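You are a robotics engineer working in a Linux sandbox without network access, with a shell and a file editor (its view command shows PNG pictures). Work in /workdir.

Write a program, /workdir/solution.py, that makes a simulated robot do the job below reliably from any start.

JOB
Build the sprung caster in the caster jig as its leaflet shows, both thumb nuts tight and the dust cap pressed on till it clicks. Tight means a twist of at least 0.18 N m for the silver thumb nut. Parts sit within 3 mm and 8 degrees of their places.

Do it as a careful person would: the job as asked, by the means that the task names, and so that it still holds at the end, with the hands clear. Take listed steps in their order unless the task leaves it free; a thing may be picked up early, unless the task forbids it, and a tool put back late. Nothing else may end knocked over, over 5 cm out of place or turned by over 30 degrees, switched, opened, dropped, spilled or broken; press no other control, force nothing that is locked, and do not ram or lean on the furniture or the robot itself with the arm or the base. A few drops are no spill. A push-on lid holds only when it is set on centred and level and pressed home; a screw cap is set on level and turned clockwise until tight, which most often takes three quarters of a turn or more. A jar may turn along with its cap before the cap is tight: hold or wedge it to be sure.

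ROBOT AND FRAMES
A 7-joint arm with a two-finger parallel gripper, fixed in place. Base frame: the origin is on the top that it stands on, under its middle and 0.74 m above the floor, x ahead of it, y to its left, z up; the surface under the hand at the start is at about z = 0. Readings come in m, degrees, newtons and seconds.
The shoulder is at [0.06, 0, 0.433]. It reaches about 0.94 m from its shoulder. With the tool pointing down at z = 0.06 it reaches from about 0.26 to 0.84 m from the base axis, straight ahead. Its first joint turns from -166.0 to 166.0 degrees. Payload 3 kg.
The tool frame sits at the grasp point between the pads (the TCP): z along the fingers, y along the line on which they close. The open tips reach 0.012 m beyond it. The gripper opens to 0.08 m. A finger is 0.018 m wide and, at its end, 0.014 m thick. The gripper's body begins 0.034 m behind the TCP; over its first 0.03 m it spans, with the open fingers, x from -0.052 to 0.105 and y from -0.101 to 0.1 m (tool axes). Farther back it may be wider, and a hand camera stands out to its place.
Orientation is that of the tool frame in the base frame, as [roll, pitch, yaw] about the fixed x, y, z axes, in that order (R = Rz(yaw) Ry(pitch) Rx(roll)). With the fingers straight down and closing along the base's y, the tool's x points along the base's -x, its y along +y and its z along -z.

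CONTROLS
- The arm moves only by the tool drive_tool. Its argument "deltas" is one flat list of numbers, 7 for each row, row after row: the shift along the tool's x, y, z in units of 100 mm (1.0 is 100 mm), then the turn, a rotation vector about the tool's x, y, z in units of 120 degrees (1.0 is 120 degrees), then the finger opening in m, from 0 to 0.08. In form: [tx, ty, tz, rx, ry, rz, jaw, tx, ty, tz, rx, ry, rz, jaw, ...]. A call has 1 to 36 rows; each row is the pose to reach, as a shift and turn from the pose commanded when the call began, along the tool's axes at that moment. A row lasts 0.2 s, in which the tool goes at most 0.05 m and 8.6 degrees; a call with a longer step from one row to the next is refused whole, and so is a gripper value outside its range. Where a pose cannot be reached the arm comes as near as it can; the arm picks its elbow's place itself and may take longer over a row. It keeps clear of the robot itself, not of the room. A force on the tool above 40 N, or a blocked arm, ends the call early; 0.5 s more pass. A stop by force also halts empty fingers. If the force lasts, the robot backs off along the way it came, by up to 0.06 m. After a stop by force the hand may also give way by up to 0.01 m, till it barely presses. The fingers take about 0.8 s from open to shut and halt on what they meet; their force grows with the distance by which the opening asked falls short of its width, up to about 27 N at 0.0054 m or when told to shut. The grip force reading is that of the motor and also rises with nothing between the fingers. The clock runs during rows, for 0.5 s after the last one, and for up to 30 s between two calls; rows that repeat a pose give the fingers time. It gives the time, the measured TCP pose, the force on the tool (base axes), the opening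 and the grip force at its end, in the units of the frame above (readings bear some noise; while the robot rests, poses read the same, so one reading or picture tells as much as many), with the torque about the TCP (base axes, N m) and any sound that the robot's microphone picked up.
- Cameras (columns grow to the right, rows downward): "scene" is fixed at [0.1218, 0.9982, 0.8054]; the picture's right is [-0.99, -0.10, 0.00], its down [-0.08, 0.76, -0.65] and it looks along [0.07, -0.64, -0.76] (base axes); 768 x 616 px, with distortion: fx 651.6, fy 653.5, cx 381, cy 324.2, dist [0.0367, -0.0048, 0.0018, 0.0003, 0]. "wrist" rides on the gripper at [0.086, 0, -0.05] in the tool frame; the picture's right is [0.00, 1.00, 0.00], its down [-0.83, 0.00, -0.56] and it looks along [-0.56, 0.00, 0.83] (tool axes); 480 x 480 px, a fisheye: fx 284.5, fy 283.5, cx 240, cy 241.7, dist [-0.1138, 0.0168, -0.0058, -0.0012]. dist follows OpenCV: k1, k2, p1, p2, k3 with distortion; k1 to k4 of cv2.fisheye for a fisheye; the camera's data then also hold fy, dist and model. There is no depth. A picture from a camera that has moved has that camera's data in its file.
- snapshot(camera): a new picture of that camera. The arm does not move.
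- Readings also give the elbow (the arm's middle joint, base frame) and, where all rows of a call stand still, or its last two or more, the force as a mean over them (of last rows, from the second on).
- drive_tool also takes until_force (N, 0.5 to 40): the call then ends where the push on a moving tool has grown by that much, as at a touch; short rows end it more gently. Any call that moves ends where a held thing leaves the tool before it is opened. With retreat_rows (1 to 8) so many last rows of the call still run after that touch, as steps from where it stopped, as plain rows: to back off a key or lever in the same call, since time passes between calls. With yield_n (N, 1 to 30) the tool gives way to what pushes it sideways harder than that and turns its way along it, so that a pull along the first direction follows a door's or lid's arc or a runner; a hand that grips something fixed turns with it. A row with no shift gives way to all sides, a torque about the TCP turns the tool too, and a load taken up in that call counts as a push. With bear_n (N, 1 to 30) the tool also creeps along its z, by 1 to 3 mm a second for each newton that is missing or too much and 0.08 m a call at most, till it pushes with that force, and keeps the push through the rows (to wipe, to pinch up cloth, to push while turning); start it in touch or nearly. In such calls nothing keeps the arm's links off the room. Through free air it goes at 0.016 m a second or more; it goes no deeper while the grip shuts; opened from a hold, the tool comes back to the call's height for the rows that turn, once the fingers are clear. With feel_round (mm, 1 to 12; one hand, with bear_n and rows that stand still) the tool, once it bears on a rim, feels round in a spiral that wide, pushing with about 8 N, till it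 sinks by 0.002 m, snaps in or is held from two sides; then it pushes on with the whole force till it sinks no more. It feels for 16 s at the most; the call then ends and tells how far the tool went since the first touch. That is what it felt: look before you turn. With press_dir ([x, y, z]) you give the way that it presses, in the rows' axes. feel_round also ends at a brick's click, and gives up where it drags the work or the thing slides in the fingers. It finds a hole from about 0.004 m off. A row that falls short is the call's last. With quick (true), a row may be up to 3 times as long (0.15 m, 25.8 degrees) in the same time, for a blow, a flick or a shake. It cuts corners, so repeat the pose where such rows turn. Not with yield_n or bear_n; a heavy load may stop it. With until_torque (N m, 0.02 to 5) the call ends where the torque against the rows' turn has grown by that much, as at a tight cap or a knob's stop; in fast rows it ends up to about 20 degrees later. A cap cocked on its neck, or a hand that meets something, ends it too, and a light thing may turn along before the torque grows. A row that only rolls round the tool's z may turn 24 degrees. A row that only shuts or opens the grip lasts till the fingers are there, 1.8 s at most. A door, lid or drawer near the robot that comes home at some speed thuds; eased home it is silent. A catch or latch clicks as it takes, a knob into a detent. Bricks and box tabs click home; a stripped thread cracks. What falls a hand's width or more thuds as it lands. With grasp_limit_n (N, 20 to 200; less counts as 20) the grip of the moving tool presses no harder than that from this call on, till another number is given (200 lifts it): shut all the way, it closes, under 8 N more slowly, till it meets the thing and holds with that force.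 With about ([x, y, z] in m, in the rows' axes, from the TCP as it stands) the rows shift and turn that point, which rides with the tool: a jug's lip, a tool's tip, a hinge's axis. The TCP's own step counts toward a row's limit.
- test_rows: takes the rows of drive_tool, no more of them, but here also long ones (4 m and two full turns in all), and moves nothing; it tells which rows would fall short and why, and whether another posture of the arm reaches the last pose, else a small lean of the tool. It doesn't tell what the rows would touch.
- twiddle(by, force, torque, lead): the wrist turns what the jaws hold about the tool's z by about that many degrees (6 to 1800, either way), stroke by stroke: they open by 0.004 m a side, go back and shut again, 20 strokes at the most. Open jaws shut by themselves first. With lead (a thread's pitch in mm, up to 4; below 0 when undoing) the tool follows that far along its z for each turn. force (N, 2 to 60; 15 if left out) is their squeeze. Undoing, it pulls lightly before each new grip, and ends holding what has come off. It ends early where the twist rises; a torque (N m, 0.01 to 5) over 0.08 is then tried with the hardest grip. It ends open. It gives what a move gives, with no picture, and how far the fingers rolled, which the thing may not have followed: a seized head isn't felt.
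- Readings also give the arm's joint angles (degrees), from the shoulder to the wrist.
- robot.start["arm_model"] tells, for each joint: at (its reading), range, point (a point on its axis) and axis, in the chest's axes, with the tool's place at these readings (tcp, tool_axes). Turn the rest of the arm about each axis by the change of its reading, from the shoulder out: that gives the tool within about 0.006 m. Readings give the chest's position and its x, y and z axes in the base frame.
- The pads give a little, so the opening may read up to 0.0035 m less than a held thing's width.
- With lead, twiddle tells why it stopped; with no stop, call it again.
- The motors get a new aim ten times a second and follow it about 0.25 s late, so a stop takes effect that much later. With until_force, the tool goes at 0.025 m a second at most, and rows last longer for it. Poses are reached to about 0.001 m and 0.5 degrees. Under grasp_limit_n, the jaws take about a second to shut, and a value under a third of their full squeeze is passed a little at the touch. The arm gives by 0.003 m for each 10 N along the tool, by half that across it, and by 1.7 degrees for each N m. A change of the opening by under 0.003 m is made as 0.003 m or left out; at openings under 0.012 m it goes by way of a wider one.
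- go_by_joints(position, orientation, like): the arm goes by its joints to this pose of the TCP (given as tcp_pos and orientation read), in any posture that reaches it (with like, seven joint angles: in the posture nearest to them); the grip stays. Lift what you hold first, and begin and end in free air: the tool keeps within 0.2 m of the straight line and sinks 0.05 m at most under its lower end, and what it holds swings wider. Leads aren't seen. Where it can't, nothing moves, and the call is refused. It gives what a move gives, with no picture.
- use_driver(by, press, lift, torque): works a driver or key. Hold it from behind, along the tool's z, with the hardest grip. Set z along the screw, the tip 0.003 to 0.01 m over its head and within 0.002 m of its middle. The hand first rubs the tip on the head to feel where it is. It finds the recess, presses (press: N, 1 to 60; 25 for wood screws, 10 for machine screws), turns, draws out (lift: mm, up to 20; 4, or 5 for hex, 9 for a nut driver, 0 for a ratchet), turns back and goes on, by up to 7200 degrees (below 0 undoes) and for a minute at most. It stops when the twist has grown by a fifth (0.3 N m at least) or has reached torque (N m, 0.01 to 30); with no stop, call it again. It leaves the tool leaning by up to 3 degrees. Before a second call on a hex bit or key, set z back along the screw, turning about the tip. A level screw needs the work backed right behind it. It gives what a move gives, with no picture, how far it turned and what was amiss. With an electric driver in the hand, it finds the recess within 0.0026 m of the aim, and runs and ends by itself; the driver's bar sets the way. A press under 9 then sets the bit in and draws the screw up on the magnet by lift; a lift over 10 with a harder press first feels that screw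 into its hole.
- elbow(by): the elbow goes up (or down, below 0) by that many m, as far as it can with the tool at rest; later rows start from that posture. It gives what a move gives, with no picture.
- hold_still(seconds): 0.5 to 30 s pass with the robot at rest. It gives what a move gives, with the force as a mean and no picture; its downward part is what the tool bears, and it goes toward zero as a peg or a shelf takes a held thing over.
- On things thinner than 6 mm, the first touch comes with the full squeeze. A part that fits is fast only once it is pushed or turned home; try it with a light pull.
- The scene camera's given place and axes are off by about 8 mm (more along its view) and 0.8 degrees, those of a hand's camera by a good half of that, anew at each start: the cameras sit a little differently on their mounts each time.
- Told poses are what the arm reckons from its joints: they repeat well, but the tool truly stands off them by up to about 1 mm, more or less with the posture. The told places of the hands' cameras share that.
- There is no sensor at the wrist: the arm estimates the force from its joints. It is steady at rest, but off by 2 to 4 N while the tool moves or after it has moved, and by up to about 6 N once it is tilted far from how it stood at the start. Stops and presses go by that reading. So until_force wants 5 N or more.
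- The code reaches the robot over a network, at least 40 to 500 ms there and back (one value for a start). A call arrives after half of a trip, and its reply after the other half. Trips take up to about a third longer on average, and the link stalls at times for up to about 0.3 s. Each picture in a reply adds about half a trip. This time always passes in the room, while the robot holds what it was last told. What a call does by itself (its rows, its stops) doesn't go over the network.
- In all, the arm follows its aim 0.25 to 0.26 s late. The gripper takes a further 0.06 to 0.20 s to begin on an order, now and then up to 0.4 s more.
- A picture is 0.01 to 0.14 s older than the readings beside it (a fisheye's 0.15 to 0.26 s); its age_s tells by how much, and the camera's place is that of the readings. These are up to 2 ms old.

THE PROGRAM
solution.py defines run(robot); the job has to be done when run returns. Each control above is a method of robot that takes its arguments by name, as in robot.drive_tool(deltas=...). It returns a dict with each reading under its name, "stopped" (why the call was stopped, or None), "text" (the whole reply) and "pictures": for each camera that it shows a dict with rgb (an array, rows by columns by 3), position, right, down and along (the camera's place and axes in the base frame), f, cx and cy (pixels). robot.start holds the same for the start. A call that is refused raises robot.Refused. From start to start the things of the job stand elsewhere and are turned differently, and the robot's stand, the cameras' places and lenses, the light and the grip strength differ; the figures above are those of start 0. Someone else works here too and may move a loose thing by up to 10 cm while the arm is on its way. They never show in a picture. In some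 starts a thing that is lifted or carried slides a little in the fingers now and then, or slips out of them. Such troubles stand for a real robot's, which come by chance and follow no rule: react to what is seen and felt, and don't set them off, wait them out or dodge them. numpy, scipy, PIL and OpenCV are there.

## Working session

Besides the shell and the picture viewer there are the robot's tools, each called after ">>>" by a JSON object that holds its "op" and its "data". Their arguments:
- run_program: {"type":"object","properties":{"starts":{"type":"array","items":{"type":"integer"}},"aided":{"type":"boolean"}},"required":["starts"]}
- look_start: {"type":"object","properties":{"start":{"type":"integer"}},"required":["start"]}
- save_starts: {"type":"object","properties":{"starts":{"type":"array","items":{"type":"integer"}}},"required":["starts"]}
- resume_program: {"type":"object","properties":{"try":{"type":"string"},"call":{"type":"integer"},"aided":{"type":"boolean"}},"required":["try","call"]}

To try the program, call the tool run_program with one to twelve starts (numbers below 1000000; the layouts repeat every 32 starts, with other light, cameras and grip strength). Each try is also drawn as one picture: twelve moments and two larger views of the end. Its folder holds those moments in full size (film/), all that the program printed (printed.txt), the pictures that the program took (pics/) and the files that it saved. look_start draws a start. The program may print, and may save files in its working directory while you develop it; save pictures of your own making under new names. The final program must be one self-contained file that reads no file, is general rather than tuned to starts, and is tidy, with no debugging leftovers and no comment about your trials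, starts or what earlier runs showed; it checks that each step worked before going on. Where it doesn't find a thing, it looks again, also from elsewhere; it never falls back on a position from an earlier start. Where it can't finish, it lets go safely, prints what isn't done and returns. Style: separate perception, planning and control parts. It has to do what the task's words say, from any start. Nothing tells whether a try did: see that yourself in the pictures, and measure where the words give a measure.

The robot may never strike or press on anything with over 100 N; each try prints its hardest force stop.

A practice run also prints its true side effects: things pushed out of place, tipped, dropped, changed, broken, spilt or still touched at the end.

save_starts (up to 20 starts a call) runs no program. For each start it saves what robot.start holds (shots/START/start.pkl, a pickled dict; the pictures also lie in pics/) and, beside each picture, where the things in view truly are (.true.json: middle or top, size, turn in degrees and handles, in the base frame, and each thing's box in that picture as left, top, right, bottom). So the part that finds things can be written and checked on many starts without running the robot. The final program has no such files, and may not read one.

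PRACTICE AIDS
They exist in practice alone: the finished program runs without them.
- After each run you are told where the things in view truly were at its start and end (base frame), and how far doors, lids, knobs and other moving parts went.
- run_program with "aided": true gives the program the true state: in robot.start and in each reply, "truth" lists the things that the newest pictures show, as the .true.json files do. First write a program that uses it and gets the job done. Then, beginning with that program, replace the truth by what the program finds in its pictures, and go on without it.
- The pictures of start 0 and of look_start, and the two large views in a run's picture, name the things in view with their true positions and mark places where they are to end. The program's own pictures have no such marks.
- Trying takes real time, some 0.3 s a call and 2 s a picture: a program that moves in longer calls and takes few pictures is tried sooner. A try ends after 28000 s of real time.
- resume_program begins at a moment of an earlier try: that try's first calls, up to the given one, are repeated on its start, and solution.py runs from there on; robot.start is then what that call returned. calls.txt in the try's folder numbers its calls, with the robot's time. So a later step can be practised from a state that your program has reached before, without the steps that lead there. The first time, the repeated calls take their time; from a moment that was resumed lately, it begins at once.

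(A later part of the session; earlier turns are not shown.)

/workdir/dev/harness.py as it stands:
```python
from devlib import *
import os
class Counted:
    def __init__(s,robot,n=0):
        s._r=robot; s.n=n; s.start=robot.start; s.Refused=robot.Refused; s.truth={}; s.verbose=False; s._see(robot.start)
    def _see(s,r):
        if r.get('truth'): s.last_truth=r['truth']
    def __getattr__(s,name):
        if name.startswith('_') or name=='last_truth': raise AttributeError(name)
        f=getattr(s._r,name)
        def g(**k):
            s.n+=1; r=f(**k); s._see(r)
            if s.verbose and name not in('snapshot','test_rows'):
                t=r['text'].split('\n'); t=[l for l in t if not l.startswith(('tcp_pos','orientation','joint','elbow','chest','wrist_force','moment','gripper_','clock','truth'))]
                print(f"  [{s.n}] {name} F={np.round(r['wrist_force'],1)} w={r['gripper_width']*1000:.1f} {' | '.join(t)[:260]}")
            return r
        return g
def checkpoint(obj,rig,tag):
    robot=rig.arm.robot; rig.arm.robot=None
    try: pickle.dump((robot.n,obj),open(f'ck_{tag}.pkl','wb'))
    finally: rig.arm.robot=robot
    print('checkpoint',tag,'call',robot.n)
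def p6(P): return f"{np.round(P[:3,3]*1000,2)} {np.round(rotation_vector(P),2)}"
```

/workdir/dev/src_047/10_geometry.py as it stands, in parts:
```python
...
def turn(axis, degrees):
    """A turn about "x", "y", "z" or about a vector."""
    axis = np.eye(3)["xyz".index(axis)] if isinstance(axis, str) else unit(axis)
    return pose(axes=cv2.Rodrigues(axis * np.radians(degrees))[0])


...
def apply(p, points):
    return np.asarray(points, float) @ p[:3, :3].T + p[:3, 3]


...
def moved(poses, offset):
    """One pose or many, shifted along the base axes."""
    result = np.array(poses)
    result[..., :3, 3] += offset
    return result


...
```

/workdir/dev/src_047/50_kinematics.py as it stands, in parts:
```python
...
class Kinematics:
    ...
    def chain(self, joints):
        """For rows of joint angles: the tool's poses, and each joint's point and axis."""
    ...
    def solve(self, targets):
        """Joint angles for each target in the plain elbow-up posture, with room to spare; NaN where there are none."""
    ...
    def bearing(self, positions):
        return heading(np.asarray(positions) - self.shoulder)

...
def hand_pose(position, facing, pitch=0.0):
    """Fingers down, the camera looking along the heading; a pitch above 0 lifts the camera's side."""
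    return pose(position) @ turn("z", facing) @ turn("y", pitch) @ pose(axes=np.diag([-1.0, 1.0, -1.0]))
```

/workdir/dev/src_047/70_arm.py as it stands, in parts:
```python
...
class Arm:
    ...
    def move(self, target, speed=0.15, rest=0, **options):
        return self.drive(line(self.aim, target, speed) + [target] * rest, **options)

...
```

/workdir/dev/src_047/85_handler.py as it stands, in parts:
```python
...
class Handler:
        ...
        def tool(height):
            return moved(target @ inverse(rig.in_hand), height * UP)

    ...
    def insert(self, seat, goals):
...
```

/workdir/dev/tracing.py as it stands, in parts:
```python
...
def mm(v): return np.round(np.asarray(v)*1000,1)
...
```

```bash
cd /workdir/dev; cat > ../solution.py <<'E'
import sys
sys.path.insert(0,'/workdir/dev')
from tracing import *
def run(robot):
    arm=Arm(robot); kin=arm.kinematics
    def go(tool,like,label):
        try:
            r=arm.act('go_by_joints',position=tool[:3,3].tolist(),orientation=Rotation.from_matrix(tool[:3,:3]).as_euler('xyz',degrees=True).tolist(),like=list(map(float,like)))
            print(label,'ok',r['clock'],r['stopped'],np.degrees(arm.joints).round(),mm(arm.tool[:3,3])); return True
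        except robot.Refused as e: print(label,'REFUSED',str(e)[:400]); return False
    J=np.array([129,59,-45,119,160,-30,-54.]); T=kin.chain(np.radians(J)[None])[0][0]; print(mm(T[:3,3]))
    def get_there():
        go(moved(T,.15*UP),J,'high'); print(arm.move(T,rest=2),np.degrees(arm.joints).round())
    get_there()
    P=np.degrees(kin.solve(arm.tool)[0]); print('plain',P.round())
    ok=go(arm.tool,P,'same pose')
    if ok: get_there()
    print('rise',arm.move(moved(arm.aim,.15*UP),rest=2),mm(arm.tool[:3,3]),np.degrees(arm.joints).round())
    P=np.degrees(kin.solve(arm.tool)[0]); print('plain',P.round())
    ok=go(arm.tool,P,'same pose')
    if ok: get_there()
    b=kin.bearing(arm.tool[:3,3]); N=hand_pose(kin.shoulder*[1,1,0]+apply(turn('z',b),[.4,0,.38]),b)
    go(N,np.degrees(kin.solve(N)[0]),'neutral')
    sw=kin.chain(np.linspace(np.radians(J),kin.solve(N)[0],9))[0]
    print([ (mm(t[:3,3]).round().tolist(),round(float(apply(t,HAND_POINTS)[:,2].min()),3)) for t in sw])
E
```

```text
(no output)
```

>>> {"op": "run_program", "data": {"starts": [379]}}

```text
start 379: the program ran to its end; ended at 9 s after 6 calls; force stops 0; side effects: none; picture: runs/049_start379/film.png
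truly, at the start (base frame, m): studded fork leg middle [0.079, 0.743, 0.037], turned -26.0 degrees; plain fork leg middle [0.193, 0.11, 0.021], turned -100.0 degrees; gold axle spacer middle [0.24, 0.718, 0.022], turned -93.0 degrees; blue-sealed bearing middle [0.31, 0.714, 0.022], turned -93.0 degrees; gold axle spacer middle [0.237, 0.663, 0.022], turned -93.0 degrees; blue-sealed bearing middle [0.307, 0.659, 0.022], turned -93.0 degrees; black crush tube middle [0.153, 0.58, 0.023], turned -93.0 degrees; yellow urethane wheel middle [0.139, 0.366, 0.015], turned 171.0 degrees; green bumper middle [0.156, 0.463, 0.02], turned -100.0 degrees; fork crown middle [0.262, 0.101, 0.03], turned 102.0 degrees; stem barrel middle [0.344, 0.139, 0.026], turned -114.0 degrees; silver thumb nut middle [0.47, 0.345, 0.008], turned -162.0 degrees; silver thumb nut middle [0.408, 0.335, 0.008], turned 136.0 degrees; black dust cap middle [0.334, 0.081, 0.026], turned 87.0 degrees; caster leaflet middle [0.632, 0.318, 0.133], turned -90.0 degrees
truly, at the end (base frame, m): studded fork leg middle [0.079, 0.743, 0.037], turned -26.0 degrees; plain fork leg middle [0.193, 0.11, 0.021], turned -100.0 degrees; gold axle spacer middle [0.24, 0.718, 0.022], turned -93.0 degrees; blue-sealed bearing middle [0.31, 0.714, 0.022], turned -93.0 degrees; gold axle spacer middle [0.237, 0.663, 0.022], turned -93.0 degrees; blue-sealed bearing middle [0.307, 0.659, 0.022], turned -93.0 degrees; black crush tube middle [0.153, 0.58, 0.023], turned -93.0 degrees; yellow urethane wheel middle [0.139, 0.366, 0.015], turned 171.0 degrees; green bumper middle [0.156, 0.463, 0.02], turned -100.0 degrees; fork crown middle [0.262, 0.101, 0.03], turned 102.0 degrees; stem barrel middle [0.344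, 0.139, 0.026], turned -114.0 degrees; silver thumb nut middle [0.47, 0.345, 0.008], turned -162.0 degrees; silver thumb nut middle [0.408, 0.335, 0.008], turned 136.0 degrees; black dust cap middle [0.334, 0.081, 0.026], turned 87.0 degrees; narrow caster kitting board middle [0.261, 0.098, 0.012], turned -100.0 degrees
[272.4 362.6 164.3]
high REFUSED it found no way there; nothing moved
fell short [146.  46. -68. 153. -23.  11. 118.]
plain [148.  49. -67. 154. -10.  10. 108.]
same pose REFUSED it found no way there; nothing moved
rise fell short [287.  362.9 267.4] [164.  31. -91. 155. -38.  25. 119.]
plain [nan nan nan nan nan nan nan]
same pose REFUSED NaN is not a number from -1000 to 1000
neutral ok 9.2 None [ 57. -22.   1. 150.   1.  52.  -0.] [272.1 339.2 380.5]
[([272.0, 363.0, 164.0], 0.115), ([304.0, 394.0, 167.0], 0.132), ([317.0, 432.0, 173.0], 0.155), ([311.0, 468.0, 193.0], 0.187), ([294.0, 491.0, 230.0], 0.216), ([272.0, 491.0, 276.0], 0.259), ([256.0, 464.0, 321.0], 0.309), ([254.0, 411.0, 354.0], 0.36), ([272.0, 339.0, 380.0], 0.414)]
```

```bash
cd /workdir; ls; ls dev | head -100; wc -l src/*
```

```text
dev
pics
runs
shots
solution.py
src
start0
__pycache__
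a.py
ba2.py
ba3.py
ba4.py
ba_jig.py
ba_parts.py
base.py
benches.pkl
build.py
cal3.pkl
ckj.py
data.py
devlib.py
drop1.txt
drop2.txt
e.py
e1.py
e2.py
ed.py
end11.pkl
end17.pkl
end21.pkl
end22.pkl
end23.pkl
end24.pkl
end26.pkl
end27.pkl
exp1.py
exp2.py
final_047.py
furn.py
furn2.py
guard.sh
harness.py
header.txt
jigs.pkl
jigs.py
lg
lib.py
m0.png
m1.png
m2.png
m3.png
mem.log
mkbench.py
mksets.py
mont.py
nutsets.pkl
p1.txt
p2.txt
pics.py
plan.txt
plan2.txt
plan3.txt
rect.py
res.py
sets.py
show.py
src_047
src_v0
src_v1
t_21.py
t_24.py
t_a.py
t_b341.py
t_bias.py
t_bias2.py
t_bias3.py
t_bias4.py
t_bias5.py
t_drop.py
t_hand.py
t_hit.py
t_map.py
t_mem.py
t_nut.py
t_nut2.py
t_peg.py
t_pl.py
t_pl2.py
t_plan.py
t_present.py
t_ret.py
t_rough.py
t_rough2.py
t_sight.py
t_survey.py
t_why.py
t_x.py
topview.py
tr.py
tracing.py
v.png
v2.png
vw.py
   231 src/10_geometry.py
   199 src/15_models.py
   208 src/20_view.py
    37 src/25_hand_view.py
    71 src/30_plan_view.py
   216 src/40_bench.py
   229 src/42_finding.py
    77 src/44_tracking.py
    38 src/45_seats.py
    81 src/50_kinematics.py
    71 src/55_clearance.py
   177 src/60_routes.py
   329 src/65_grips.py
   139 src/67_hauls.py
    96 src/70_arm.py
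   113 src/75_rig.py
   143 src/80_scout.py
   266 src/85_handler.py
   180 src/90_job.py
  2901 total
```

```bash
cd /workdir/src; cat 75_rig* 80_scout*
```

```text
class Rig:
    """The arm with its cameras, moving about the bench without touching anything."""

    def __init__(self, robot):
        self.arm = Arm(robot)
        self.router = Router(self.arm.kinematics)
        self.correction = np.eye(4)
        self.bench = None
        self.held, self.in_hand = None, None

    @property
    def opening(self):
        return max(self.arm.jaw, self.arm.width)

    def obstacles(self):
        return Obstacles(self.bench, (self.held,))

    def headroom(self, tools):
        return self.obstacles().headroom(tools, self.opening, WIDE, self.load())

    def load(self):
        return None if self.held is None else apply(self.in_hand, self.held.shape.points)

    def snap(self):
        """A picture from where the hand is."""
        view = hand_view(self.arm.picture("wrist"), self.arm.tool, self.arm.width, self.correction)
        if self.bench is not None:
            view.blockers += self.bench.blockers()
        return view

    def _straighten(self, may_rise):
        """Bring the elbow and the wrist back to their plain posture if they have wandered. Tells whether it did."""
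        arm, kinematics = self.arm, self.arm.kinematics
        for rise in (0, 0.04, 0.08, 0.14) if may_rise else (0,):
            plain = kinematics.solve(moved(arm.aim, rise * UP))[0]
            if not (np.abs(plain - arm.joints)[[2, 4]] > np.radians([15, 30] if may_rise else [25, 50])).any():
                continue
            swaying = kinematics.chain(np.linspace(arm.joints, kinematics.solve(arm.aim)[0] if rise else plain, 9))[0]
            if np.isfinite(swaying).all() and self.headroom(moved(swaying, rise * UP)).min() > 0.01:
                if rise:
                    arm.move(moved(arm.aim, rise * UP), rest=1)
                arm.change_posture(plain)
                return True
        return False

    def _follow(self, path):
        """Drive along the rows: briskly in the open, slowly and ready for a touch wherever things are near."""
        arm = self.arm
        near = self.obstacles().headroom([arm.aim, *path], self.opening, BRISK, self.load()) < 0
        for careful, steps in groupby(zip(near[:-1] | near[1:], path), key=lambda step: step[0]):
            rows = [row for _, row in steps]
            stop = arm.drive(rows + rows[-1:] * 2, **{"until_force": 15} if careful else {})
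            if stop:
                raise Setback(f"the arm stopped on its way: {stop}")

    def _forearm_has_room(self, onward):
        """Tell whether the arm could go through these poses in the posture that it has now."""
        arm = self.arm
        shifts = np.reshape([(tool - arm.aim)[:3, 3] for tool in onward], (-1, 1, 3))
        return self.obstacles().forearm_is_clear(arm.kinematics, np.tile(arm.joints, (len(shifts), 1)), FAIR, shifts).all()

    def travel(self, goal, onward=()):
        """Go to the goal, if there is a clear way from which the arm could also go onward. Tells whether it is ready to."""
        arm = self.arm
        if self.held is None:
            self._straighten(may_rise=False)
        for last_try in (False, True):
            paths = list(islice(self.router.routes(self.obstacles(), arm.aim, goal, self.opening, self.load()), 3))
            path = next((path for path in paths if arm.can_drive(path + list(onward))), None)
            if path is not None:
                self._follow(path)
                if not onward or self._forearm_has_room(onward):
                    return True
            if last_try or not paths or not self._straighten(may_rise=True):
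                return False

    def look(self, point, facing=None, range_=0.17, slant=10.0):
        """A picture of the point from the best place that the hand can get to."""
        facing = heading(-self.arm.aim[:3, 0]) if facing is None else facing
        for tool in self.router.viewpoints(self.obstacles(), point, facing, range_, slant, self.opening)[:10]:
            if self.travel(tool):
                return self.snap()
        raise Setback("there is no place to look from")

    def sweep(self, points, range_):
        """Pictures, one after the other, that between them show nearly all of these points."""
        enough = 0.01 * len(points)
        while len(points) > enough:
            lookouts = self.router.lookouts(self.obstacles(), self.arm.aim, points, range_, self.opening)
            seen = next((seen for tool, seen in lookouts[:10] if seen.sum() > enough / 2 and self.travel(tool)), None)
            if seen is None:
                return
            points = points[~seen]
            yield self.snap()

    def calibrate(self):
        """Look at the jig from several sides, to learn its pose and how the hand's camera sits. Tells whether that worked."""
        top = apply(self.bench.jig, [0, 0, JIG_TOP * MM])
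        bearing = self.arm.kinematics.bearing(top)
        views = []
        for twist, pitch, slant, range_ in ((0, 0, 20, 0.2), (-70, -15, 40, 0.19), (-70, 25, 0, 0.17), (0, 25, 10, 0.16),
                                            (20, -15, 45, 0.2), (80, 20, 5, 0.17), (120, 0, 25, 0.18)):
            tool = looking_at(top, bearing + twist, pitch, slant, range_)
            if self.headroom(tool)[0] > 0 and self.travel(tool):
                views.append(self.snap())
        if len(views) < 4:
            return False
        correction, jig, support = calibrate(views, self.bench.jig)
        if support > 0.5:
            self.correction, self.bench.jig = correction, jig
        return support > 0.5


# =============================================================================
# Control: looking for things
# =============================================================================

class Scout:
    """Finds things with the cameras and keeps the record of the bench up to date."""

    WHOLE_BENCH = (-0.46, 0.6, BENCH_FRONT, 0.3)
    HOME = 0.0035

    def __init__(self, rig):
        self.rig = rig

    def _spot_jig(self):
        """The jig's pose from the better of the two cameras' pictures, or None."""
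        found = []
        for view in (View(self.rig.arm.picture("scene")), self.rig.snap()):
            where, support = find_jig(view, pose(view.at_height(view.centre, 0)), 0.35, 180)
            top = view.at_height(view.project(apply(where, UP * JIG_TOP * MM)), JIG_TOP * MM)
            found.append((support, shift(*top[:2]) @ turn("z", heading(where[:3, 0]))))
        support, where = max(found, key=lambda f: f[0])
        return where if support > 0.4 else None

    def find_jig(self):
        """Find and measure the jig; if it doesn't show, draw the hand back and look other ways."""
        rig, arm = self.rig, self.rig.arm
        bearing = arm.kinematics.bearing(arm.tool[:3, 3])
        aloft = arm.kinematics.shoulder * [1, 1, 0] + apply(turn("z", bearing), [0.33, 0, 0.38])
        for twist in (None, 0, 70, -70, 130):
            if twist is not None:
                arm.move(pose(arm.aim[:3, 3] * [1, 1, 0] + aloft * UP, arm.aim[:3, :3]))
                arm.move(hand_pose(aloft, bearing + twist), rest=2)
            jig = self._spot_jig()
            if jig is not None:
                rig.bench = Bench(jig)
                if rig.calibrate():
                    return
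        raise Setback("the jig can't be found")

    def survey(self):
        bench = self.rig.bench
        views = list(self.rig.sweep(bench.spots(WORK_AREA), 0.33))
        if views:
            take_stock(bench, views)

    def inspect(self, thing):
        """Close pictures that bear the part out, with its pose renewed from them, or None."""
        rig, bench = self.rig, self.rig.bench
        view, board = rig.look(thing.middle), bench.board_under(thing)
        if board is not None:
            track_board(bench, view, board)
        middle = thing.middle
        views = [bench.focus(view, middle)]
        if thing.steady and track(thing, views, 16):
            return views
        facing = heading(-rig.arm.aim[:3, 0]) + (-80 if rig.arm.kinematics.twist(rig.arm.aim) > 30 else 80)
        views.append(bench.focus(rig.look(middle, facing, 0.15, 35), middle))
        found = [Sighting(bench, views, thing.kind, thing.pose), examine(bench, views, thing.kind, middle)]
        sighting = max(filter(None, found), key=lambda s: s.merit)
        if sighting.merit < 0.45:
            return None
        thing.pose, thing.steady = sighting.pose, sighting.flat
        return views

    def inspect_board(self, board):
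        if not track_board(self.rig.bench, self.rig.look(board.middle, range_=0.22), board):
            self.survey()

    def inspect_host(self, seat):
        """Measure the seat from above, and make sure that the caster still lies in the jig."""
        rig, bench = self.rig, self.rig.bench
        for swing in (0, 90, 90):
            view = rig.look(bench.home(seat)[0][:3, 3], heading(-rig.arm.aim[:3, 0]) + swing, 0.15)
            if track_assembly(bench, view, seat):
                return
        raise Impasse("the caster no longer lies in the jig")

    def search(self, kind, zoom=1.0):
        """Look for the missing parts of this kind: round the place where one was last seen, then farther afield."""
        bench, doubtful = self.rig.bench, []
        nearby = [(bench.area_round(bench.last_seen[kind], 0.15), 0.22)] if kind in bench.last_seen else []
        for area, range_ in nearby + [(WORK_AREA, 0.25), (self.WHOLE_BENCH, 0.33)]:
            views = list(self.rig.sweep(bench.spots(area), range_ / zoom))
            for sighting in sightings(bench, views, kind, area) if views else []:
                thing = Thing(kind, sighting.pose, steady=False)
                with suppress(Setback):
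                    if bench.is_doubted(thing):
                        doubtful.append(thing)
                    elif self.inspect(thing):
                        bench.things.append(thing)
                if bench.missing(kind) <= 0:
                    return
        bench.things += doubtful[:1]

    def locate(self, kind):
        """A loose part of this kind, freshly seen from close by, and the pictures of it."""
        bench = self.rig.bench
        for thing in bench.loose(kind):
            if len(thing.failed_grips) > 2:
                bench.doubt(thing)
        for attempt in range(4):
            if bench.missing(kind) > 0:
                self.search(kind)
            if not bench.loose(kind):
                self.search(kind, zoom=1.2)
            if not bench.loose(kind):
                raise Impasse(f"no {kind} can be found")
            thing = min(bench.loose(kind), key=lambda t: distance(t.middle, bench.jig[:3, 3]))
            views = self.inspect(thing)
            if views:
                return thing, views
            if attempt == 0:
                self.survey()
            else:
                bench.lose(thing, thing.middle)
        raise Setback(f"no {kind} shows clearly")

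    def check(self, thing, seat):
        """Tell whether the part that was just let go is home, and give the pictures that show it."""
        rig, bench = self.rig, self.rig.bench
        middle = apply(bench.home(seat)[0], thing.shape.middle)
        thing.pose, views = bench.home(seat)[0], []
        for attempt in range(3):
            if attempt:
                view = rig.look(middle, heading(-rig.arm.aim[:3, 0]) + 90, 0.15, 35)
            else:
                view = rig.look(middle, range_=0.15) if seat.host == "crown" else rig.snap()
                track_assembly(bench, view.behind(thing.shape, thing.pose), seat)
            views.append(bench.focus(view, middle))
            gap, where, support = gap_in_seat(bench, views, seat)
            if support > 0.45 and (gap < self.HOME or attempt):
                break
        else:
            bench.lose(thing, middle)
            self.search(thing.kind)
            if support < 0.35 or bench.missing(thing.kind) <= 0:
                raise Setback(f"the {seat.name} doesn't show in its seat")
            bench.things.append(thing)
        thing.steady = gap < self.HOME
        thing.pose = moved(where, -gap * bench.home(seat)[1]) if thing.steady else where
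        return thing.steady, views
```

```bash
cd /workdir/src; cat 85_handler* 90_job*
```

```text
# =============================================================================
# Control: handling the parts
# =============================================================================

class Handler:
    """Takes parts, sets them down, puts them into their seats and fastens them."""

    THREAD_PITCH, TIGHT_TORQUE = 1.25, 0.25

    def __init__(self, rig):
        self.rig, self.arm = rig, rig.arm
        self.grip, self.support = None, 0.0
        self.target, self.short = None, 0.0

    def _move(self, target, speed, **options):
        """A move that has to go through."""
        stop = self.arm.move(target, speed, **options)
        if stop:
            raise Setback(f"the hand was held up: {stop}")

    def _rise(self):
        arm = self.arm
        way = way_in(arm.aim)
        arm.move(moved(arm.aim, way * 0.02), 0.04)
        arm.move(moved(arm.aim, way * (HOVER - 0.02)), rest=2)

    def _descend(self, tool, gently):
        """Bring the open fingers down to this pose; a light touch just before it does no harm."""
        arm, way = self.arm, way_in(tool)
        self._move(moved(tool, way * 0.03), 0.1, rest=1)
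        rows = line(arm.aim, moved(tool, way * 0.008), 0.025)
        stop = arm.drive(rows + line(rows[-1], tool, 0.006 if gently else 0.02) + [tool] * 2, until_force=10)
        lag = (tool - arm.tool)[:3, 3]
        if stop and np.linalg.norm(lag) > 0.0025:
            raise Setback(f"the hand was held up: {stop}")
        if not stop and np.linalg.norm(lag) > 0.0012:
            arm.move(moved(tool, lag), 0.005, rest=1, until_force=6)

    def _close(self, grip):
        if abs(self.arm.grip(0) - grip.width) > 0.004:
            raise Setback(f"the fingers closed to {self.arm.width / MM:.1f} mm instead of {grip.width / MM:.1f}")

    def _open_and_rise(self, opening):
        self.arm.grip(opening)
        self._rise()

    def _check_hold(self):
        """Make sure that the part is still between the fingers. If not, open them, lest they have closed on something else."""
        rig = self.rig
        if rig.held is not None and self.arm.width < self.grip.width - 0.004:
            thing = rig.held
            self.release()
            rig.bench.lose(thing, thing.middle)
            raise Slip(f"the {thing.kind} has slipped out of the fingers")

    def _follow(self, thing, views):
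        views.append(self.rig.bench.focus(self.rig.snap(), thing.middle))
        if not track(thing, views):
            thing.steady = False
            raise Setback(f"the {thing.kind} is not where it was")

    def grasp(self, thing, grip, views):
        """Close the fingers on the part. Tells whether the hand could get to it at all."""
        rig, arm, tool = self.rig, self.arm, thing.pose @ grip.tool
        self.grip, arm.jaw = grip, grip.wide
        if not rig.travel(moved(tool, way_in(tool) * HOVER), onward=[tool]):
            return False
        self._follow(thing, views)
        tool = pose((thing.pose @ grip.tool)[:3, 3], tool[:3, :3]) if grip.style == "rough" else thing.pose @ grip.tool
        try:
            self._descend(moved(tool, -UP * SINK.get(thing.kind, 0)), gently=grip.style == "rough" or thing.kind in SINK)
            self._follow(thing, views)
            self._close(grip)
        except Setback:
            thing.steady = False
            thing.failed_grips.append(tool)
            self._open_and_rise(grip.wide)
            raise
        in_hand = inverse(arm.tool) @ thing.pose
        centred = shift(y=-apply(in_hand, grip.tool[:3, 3])[1]) @ in_hand
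        rig.held, view = thing, rig.bench.focus(rig.snap(), thing.middle)
        rig.in_hand, self.support = track_in_hand(thing.shape, view, centred, (1, 1, 0.1, 0.5, 0.3, 1.5))
        return True

    def lift(self):
        """Raise the part, by way of a step aside if something hangs over it."""
        rig, arm, thing = self.rig, self.arm, self.rig.held
        rig.bench.empty_holders.add(thing.holder)
        thing.holder, thing.failed_grips = None, []
        aside = rig.obstacles().way_out(arm.aim, rig.opening, rig.load())
        if aside is not None:
            arm.move(moved(arm.aim, (aside - arm.aim)[2, 3] * UP), 0.02)
            arm.move(aside, 0.02, until_force=10)
        self._rise()
        self._check_hold()

    def release(self):
        """Let go and draw the hand clear, with the wrist turned well back from its stops."""
        rig, arm = self.rig, self.arm
        rig.held.pose, rig.held = arm.tool @ rig.in_hand, None
        self._open_and_rise(self.grip.loose)
        wrist = np.degrees(arm.joints[6])
        if not -185 < wrist < 95:
            rig.travel(arm.aim @ turn("z", np.clip(wrist, -150, 60) - wrist))

    def _look_at_load(self):
        """Take a picture and renew from it how the part sits in the fingers."""
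        rig = self.rig
        self._check_hold()
        view, shape = rig.snap(), rig.held.shape
        rig.in_hand, support = track_in_hand(shape, view, rig.in_hand, (0.3, 0.3, 1.5, 0.3, 0.7, 0.3))
        if support < 0.75 * self.support:
            slid, support_if_slid = slid_in_hand(shape, view, rig.in_hand)
            rig.in_hand = slid if support_if_slid > support + 0.15 else rig.in_hand
        return view.behind(shape, view.tool @ rig.in_hand)

    def park(self, goals):
        """Stand the part on the bench, at the first of the goals that the hand can get to."""
        rig, arm = self.rig, self.arm

        def tool(height):
            return moved(target @ inverse(rig.in_hand), height * UP)

        for target, short in goals[:8]:
            if rig.travel(tool(HOVER), onward=[tool(short)]):
                self._look_at_load()
                self._move(tool(0.006), 0.06, rest=1)
                arm.move(tool(short or -0.002), 0.004, until_force=6)
                self._check_hold()
                rig.held.steady = False
                return self.release()
        raise Setback("there is no way to a free place")

    def haul(self, board, haul):
        """Pull a board along by its peg or rail. Tells whether the hand could get to that at all."""
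        rig, arm, tool = self.rig, self.arm, board.pose @ haul.grip.tool
        way = [moved(tool, step) for step in haul.shifts]
        arm.jaw = haul.grip.wide
        if not rig.travel(moved(tool, way_in(tool) * HOVER), onward=way):
            return False
        rig.bench.hauled_from.setdefault(board.kind, board.pose)
        try:
            self._descend(tool, gently=True)
            self._close(haul.grip)
            arm.drive([row for a, b in zip(way, way[1:]) for row in line(a, b, 0.02)] + way[-1:] * 2, until_force=26)
            rig.bench.move_board(board, haul.motions[np.argmin(distance(haul.shifts, (arm.tool - tool)[:3, 3]))])
        finally:
            self._open_and_rise(haul.grip.wide)
        return True

    def _seat_tool(self, seat, gap):
        """The tool's pose with the part that far out of its seat."""
        home, way = self.rig.bench.home(seat)
        return moved(home @ self.target @ inverse(self.rig.in_hand), way * gap)

    def _gap(self, seat):
        home, way = self.rig.bench.home(seat)
        return float((self.arm.tool @ self.rig.in_hand - home)[:3, 3] @ way)

    def _line_up(self, seat, goals):
        """Bring the part in front of its seat, and measure both from there."""
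        rig = self.rig
        for self.target, self.short in goals[:8]:
            if rig.travel(self._seat_tool(seat, seat.lead + 0.012), onward=[self._seat_tool(seat, self.short)]):
                view = self._look_at_load()
                if seat.host != "crown":
                    track_assembly(rig.bench, view, seat)
                return self._move(self._seat_tool(seat, seat.lead + 0.002), 0.03, rest=1)
        raise Setback(f"there is no way to the {seat.name}'s seat")

    def push(self, seat):
        """Slide the part in, slowly wherever it may touch. Tells whether it got as far as it should."""
        bottom = self.short or seat.bottom
        legs = [(seat.lead - 0.005, 0.004), (bottom + 0.004, 0.01), (bottom - (0.001 if self.short else seat.play), 0.003)]
        for gap, speed in legs:
            if gap < self._gap(seat) and self.arm.move(self._seat_tool(seat, gap), speed, until_force=seat.force):
                break
        self._check_hold()
        return self._gap(seat) < bottom + 0.003

    def _feel(self, seat):
        """With the part resting on a rim, feel round for the way in. Tells whether the part sank; it then counts as lined up."""
        rig, arm, before = self.rig, self.arm, self._gap(seat)
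        arm.drive([arm.aim] * 3, bear_n=8, feel_round=3, press_dir=(-rig.bench.home(seat)[1] @ arm.aim[:3, :3]).tolist())
        self._check_hold()
        if self._gap(seat) > before - 0.002:
            return False
        rig.in_hand = inverse(arm.tool) @ self._seat_tool(seat, self._gap(seat)) @ rig.in_hand
        return True

    def insert(self, seat, goals):
        try:
            for _ in range(3):
                self._line_up(seat, goals)
                if self.push(seat) or (self._feel(seat) and self.push(seat)):
                    return
                self.arm.move(self._seat_tool(seat, seat.lead + 0.012), 0.03)
            raise Setback(f"the {seat.name} jams")
        finally:
            self._check_hold()

    def tamp(self, tools):
        """Press a ring down, with the fingers astride its stud. Returns how far it then stands out."""
        arm = self.arm
        arm.jaw = 0.02
        tool = next((tool for tool in tools[:6] if self.rig.travel(moved(tool, HOVER * UP), onward=[tool])), None)
        if tool is None:
            return 0.0
        try:
            self._move(moved(tool, (self.short + 0.003) * UP), 0.05, rest=1)
            arm.grip(0.0105)
            for force in (10, 20):
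                arm.move(moved(tool, -0.008 * UP), 0.004, until_force=force)
                if arm.tool[2, 3] < tool[2, 3] + 0.001:
                    break
            return arm.tool[2, 3] - tool[2, 3]
        finally:
            self._open_and_rise(0.02)

    def _tighten(self):
        """Turn the nut a little at a time with the hardest grip. Returns the twist that it has stood up to at least twice."""
        arm = self.arm
        arm.jaw, wrist, twists = arm.width, np.degrees(arm.joints[6]), []
        arm.move(arm.aim @ turn("z", min(wrist, 50) - wrist))
        arm.grip(0)
        for _ in range(6):
            arm.drive([arm.aim @ turn("z", angle) for angle in (1, 2, 3)])
            twists.append(arm.twisting)
        arm.grip(self.grip.loose)
        return arm.twisting - sorted(twists)[1]

    def screw(self, seat):
        """Run the nut down and tighten it. Tells whether it is tight."""
        arm = self.arm
        for _ in range(6):
            before = arm.tool[2, 3]
            arm.act("twiddle", by=720, force=25, torque=0.22, lead=self.THREAD_PITCH)
            if (arm.reading["stopped"] or before - arm.tool[2, 3] < 0.001) and self._tighten() > self.TIGHT_TORQUE:
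                return True
        return False

    def press(self, seat):
        """Press the cap on, harder and harder. Tells whether it clicked."""
        arm = self.arm
        for force in (14, 20, 28):
            arm.move(self._seat_tool(seat, self._gap(seat) - 0.01), 0.004, until_force=force)
            if arm.clicked:
                return True
        return False

    def put_down(self, seat):
        """Set down whatever the hand still holds."""
        rig = self.rig
        self._check_hold()
        if rig.held is not None:
            self.park(GripPlanner(self.arm.kinematics, rig.bench, rig.held, seat).resting_places(self.grip))

    def let_go_here(self):
        """As a last resort, lower the held part until it rests on something and let go."""
        arm = self.arm
        room = self.rig.obstacles().headroom(arm.aim, self.rig.opening, BARE, self.rig.load())[0]
        arm.move(moved(arm.aim, -UP * max(room - 0.01, 0)), 0.025, until_force=6)
        arm.move(moved(arm.aim, -UP * 0.015), 0.004, until_force=6)
        self.release()


# =============================================================================
# The job
# =============================================================================

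class Job:
    """Builds the caster, seat after seat."""

    def __init__(self, robot):
        self.rig = Rig(robot)
        self.kinematics = self.rig.arm.kinematics
        self.scout, self.handler = Scout(self.rig), Handler(self.rig)

    @property
    def bench(self):
        return self.rig.bench

    def _planner(self, thing):
        seat = next(seat for seat in self.bench.open_seats() if seat.kind == thing.kind)
        return GripPlanner(self.kinematics, self.bench, thing, seat)

    def _pick_up(self, thing, views, plans):
        """Lift the part by the first of the plans that the arm can follow. Returns that plan, or None."""
        for plan in islice(plans, 6):
            thing.pose = plan.where
            if self.handler.grasp(thing, plan.grip, views):
                self.handler.lift()
                return plan
        return None

    def _park(self, thing, views, plans):
        plan = self._pick_up(thing, views, plans)
        if plan is not None:
            self.handler.park(plan.goals)
        return plan is not None

    def _put_aside(self, thing):
        """Move a part that isn't needed yet to a free place. Tells whether that was done."""
        views = self.scout.inspect(thing)
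        planner = self._planner(thing)
        return bool(views) and (self._park(thing, views, planner.by_parking()) or self._park(thing, views, planner.by_rough_grip()))

    def _clear_round(self, point, wanted):
        """Move away one of the parts that lie near the point, to make room for handling the wanted one."""
        if not any(self._put_aside(other) for other in self.bench.parts_near(point, 0.25) if other is not wanted):
            self.bench.doubt(wanted)
            raise Setback(f"the hand has no room to handle the {wanted.kind}")

    def _haul(self, board, hauls):
        if not any(self.handler.haul(board, haul) for haul in hauls[:40:5]):
            return False
        self.scout.inspect_board(board)
        return True

    def _make_way(self, thing, views):
        """Do one thing toward getting at a part that no proper grip can reach."""
        board = self.bench.board_under(thing)
        if board is not None and self._haul(board, HaulPlanner(self.kinematics, self.bench, board).uncovering(thing)):
            return
        if not self._park(thing, views, self._planner(thing).by_rough_grip()):
            self._clear_round(thing.middle, thing)

    def _insert(self, thing, seat, plan):
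        """Put the held part into its seat. One that slips out in line with the seat may have got there all the same."""
        try:
            self.handler.insert(seat, plan.goals)
        except Slip:
            home, way = self.bench.home(seat)
            if np.linalg.norm(np.cross(thing.middle - apply(home, thing.shape.middle), way)) > 0.01:
                raise
            self.bench.things.append(thing)

    def _fasten(self, thing, seat):
        """Do what the part needs once it is in its seat, and let go. Tells whether that worked."""
        handler = self.handler
        fasten = {"nut": handler.screw, "cap": handler.press}.get(seat.kind)
        fast = fasten is None or (self.rig.held is not None and fasten(seat))
        if self.rig.held is not None:
            handler.release()
        if seat.top:
            return abs(handler.tamp(GripPlanner(self.kinematics, self.bench, thing, seat).tamping_tools())) < Scout.HOME
        return fast

    def _fit(self, thing, seat, plan):
        """Put the held part into its seat and see that it is home; grip it and try again if it is not."""
        self.rig.arm.clicked = False
        self._insert(thing, seat, plan)
        for _ in range(4):
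            fast = self._fasten(thing, seat)
            home, views = self.scout.check(thing, seat)
            if fast and home:
                thing.seat = seat
                return
            thing.pose = thing.pose @ self.handler.target
            if self.handler.short or not self.handler.grasp(thing, plan.grip, views):
                break
            self.handler.push(seat)
        lifts_off = seat.way[2] and seat.kind != "nut"
        raise (Setback if lifts_off else Impasse)(f"the {seat.name} doesn't go home")

    def fill(self, seat):
        upset = False
        for _ in range(12):
            try:
                self.handler.put_down(seat)
                if upset or seat.host == "crown":
                    self.scout.inspect_host(seat)
                thing, views = self.scout.locate(seat.kind)
                planner, upset = self._planner(thing), False
                plan = self._pick_up(thing, views, planner.direct())
                if plan is not None:
                    return self._fit(thing, seat, plan)
                if planner.seat_is_blocked:
                    self._clear_round(self.bench.home(seat)[0][:3, 3], thing)
                elif not self._park(thing, views, planner.by_parking()):
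                    self._make_way(thing, views)
            except Setback as setback:
                print(f"{seat.name}: {setback}")
                upset = True
        raise Impasse(f"the {seat.name} could not be fitted")

    def clear_jig(self):
        """Move away the parts beside the jig that the growing caster would shut in."""
        for thing in self.bench.parts_near(self.bench.jig[:3, 3], 0.2):
            last_seat = [seat for seat in SEATS if seat.kind == thing.kind][-1]
            later = GripPlanner(self.kinematics, self.bench.foreseen(last_seat), thing, last_seat)
            try:
                if later.difficulty > self._planner(thing).difficulty + 2.5:
                    self._put_aside(thing)
            except Setback as setback:
                print(f"{thing.kind}: {setback}")
                self.handler.put_down(last_seat)

    def put_boards_back(self):
        """Return the boards that were pulled far out of their places. Tells whether none is left so."""
        for _ in range(4):
            planners = [HaulPlanner(self.kinematics, self.bench, b) for b in self.bench.boards() if b.kind in self.bench.hauled_from]
            astray = [planner for planner in planners if planner.is_astray]
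            if not astray:
                return True
            try:
                self._haul(astray[0].board, astray[0].returning())
            except Setback as setback:
                print(f"{astray[0].board.kind}: {setback}")
                self.scout.survey()
        return False

    def build(self):
        self.scout.find_jig()
        self.scout.survey()
        self.clear_jig()
        for seat in SEATS:
            self.fill(seat)
            boards_back = self.put_boards_back()
        if not boards_back:
            raise Setback("a kitting board is still out of its place")

    def stand_down(self):
        """Leave the hand empty and well above the bench."""
        arm = self.rig.arm
        try:
            if self.rig.held is not None:
                self.handler.put_down(self._planner(self.rig.held).seat)
        except Setback:
            if self.rig.held is not None:
                self.handler.let_go_here()
        arm.move(moved(arm.aim, UP * max(0.22 - arm.aim[2, 3], 0)), rest=2)


def run(robot):
    job = Job(robot)
    try:
        job.build()
        print("The caster is built.")
    except (Setback, Impasse, robot.Refused) as reason:
        left = SEATS if job.bench is None else job.bench.open_seats()
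        print(f"Not finished: {reason}. Not fitted: {', '.join(seat.name for seat in left) or 'nothing'}.")
    finally:
        job.stand_down()
```

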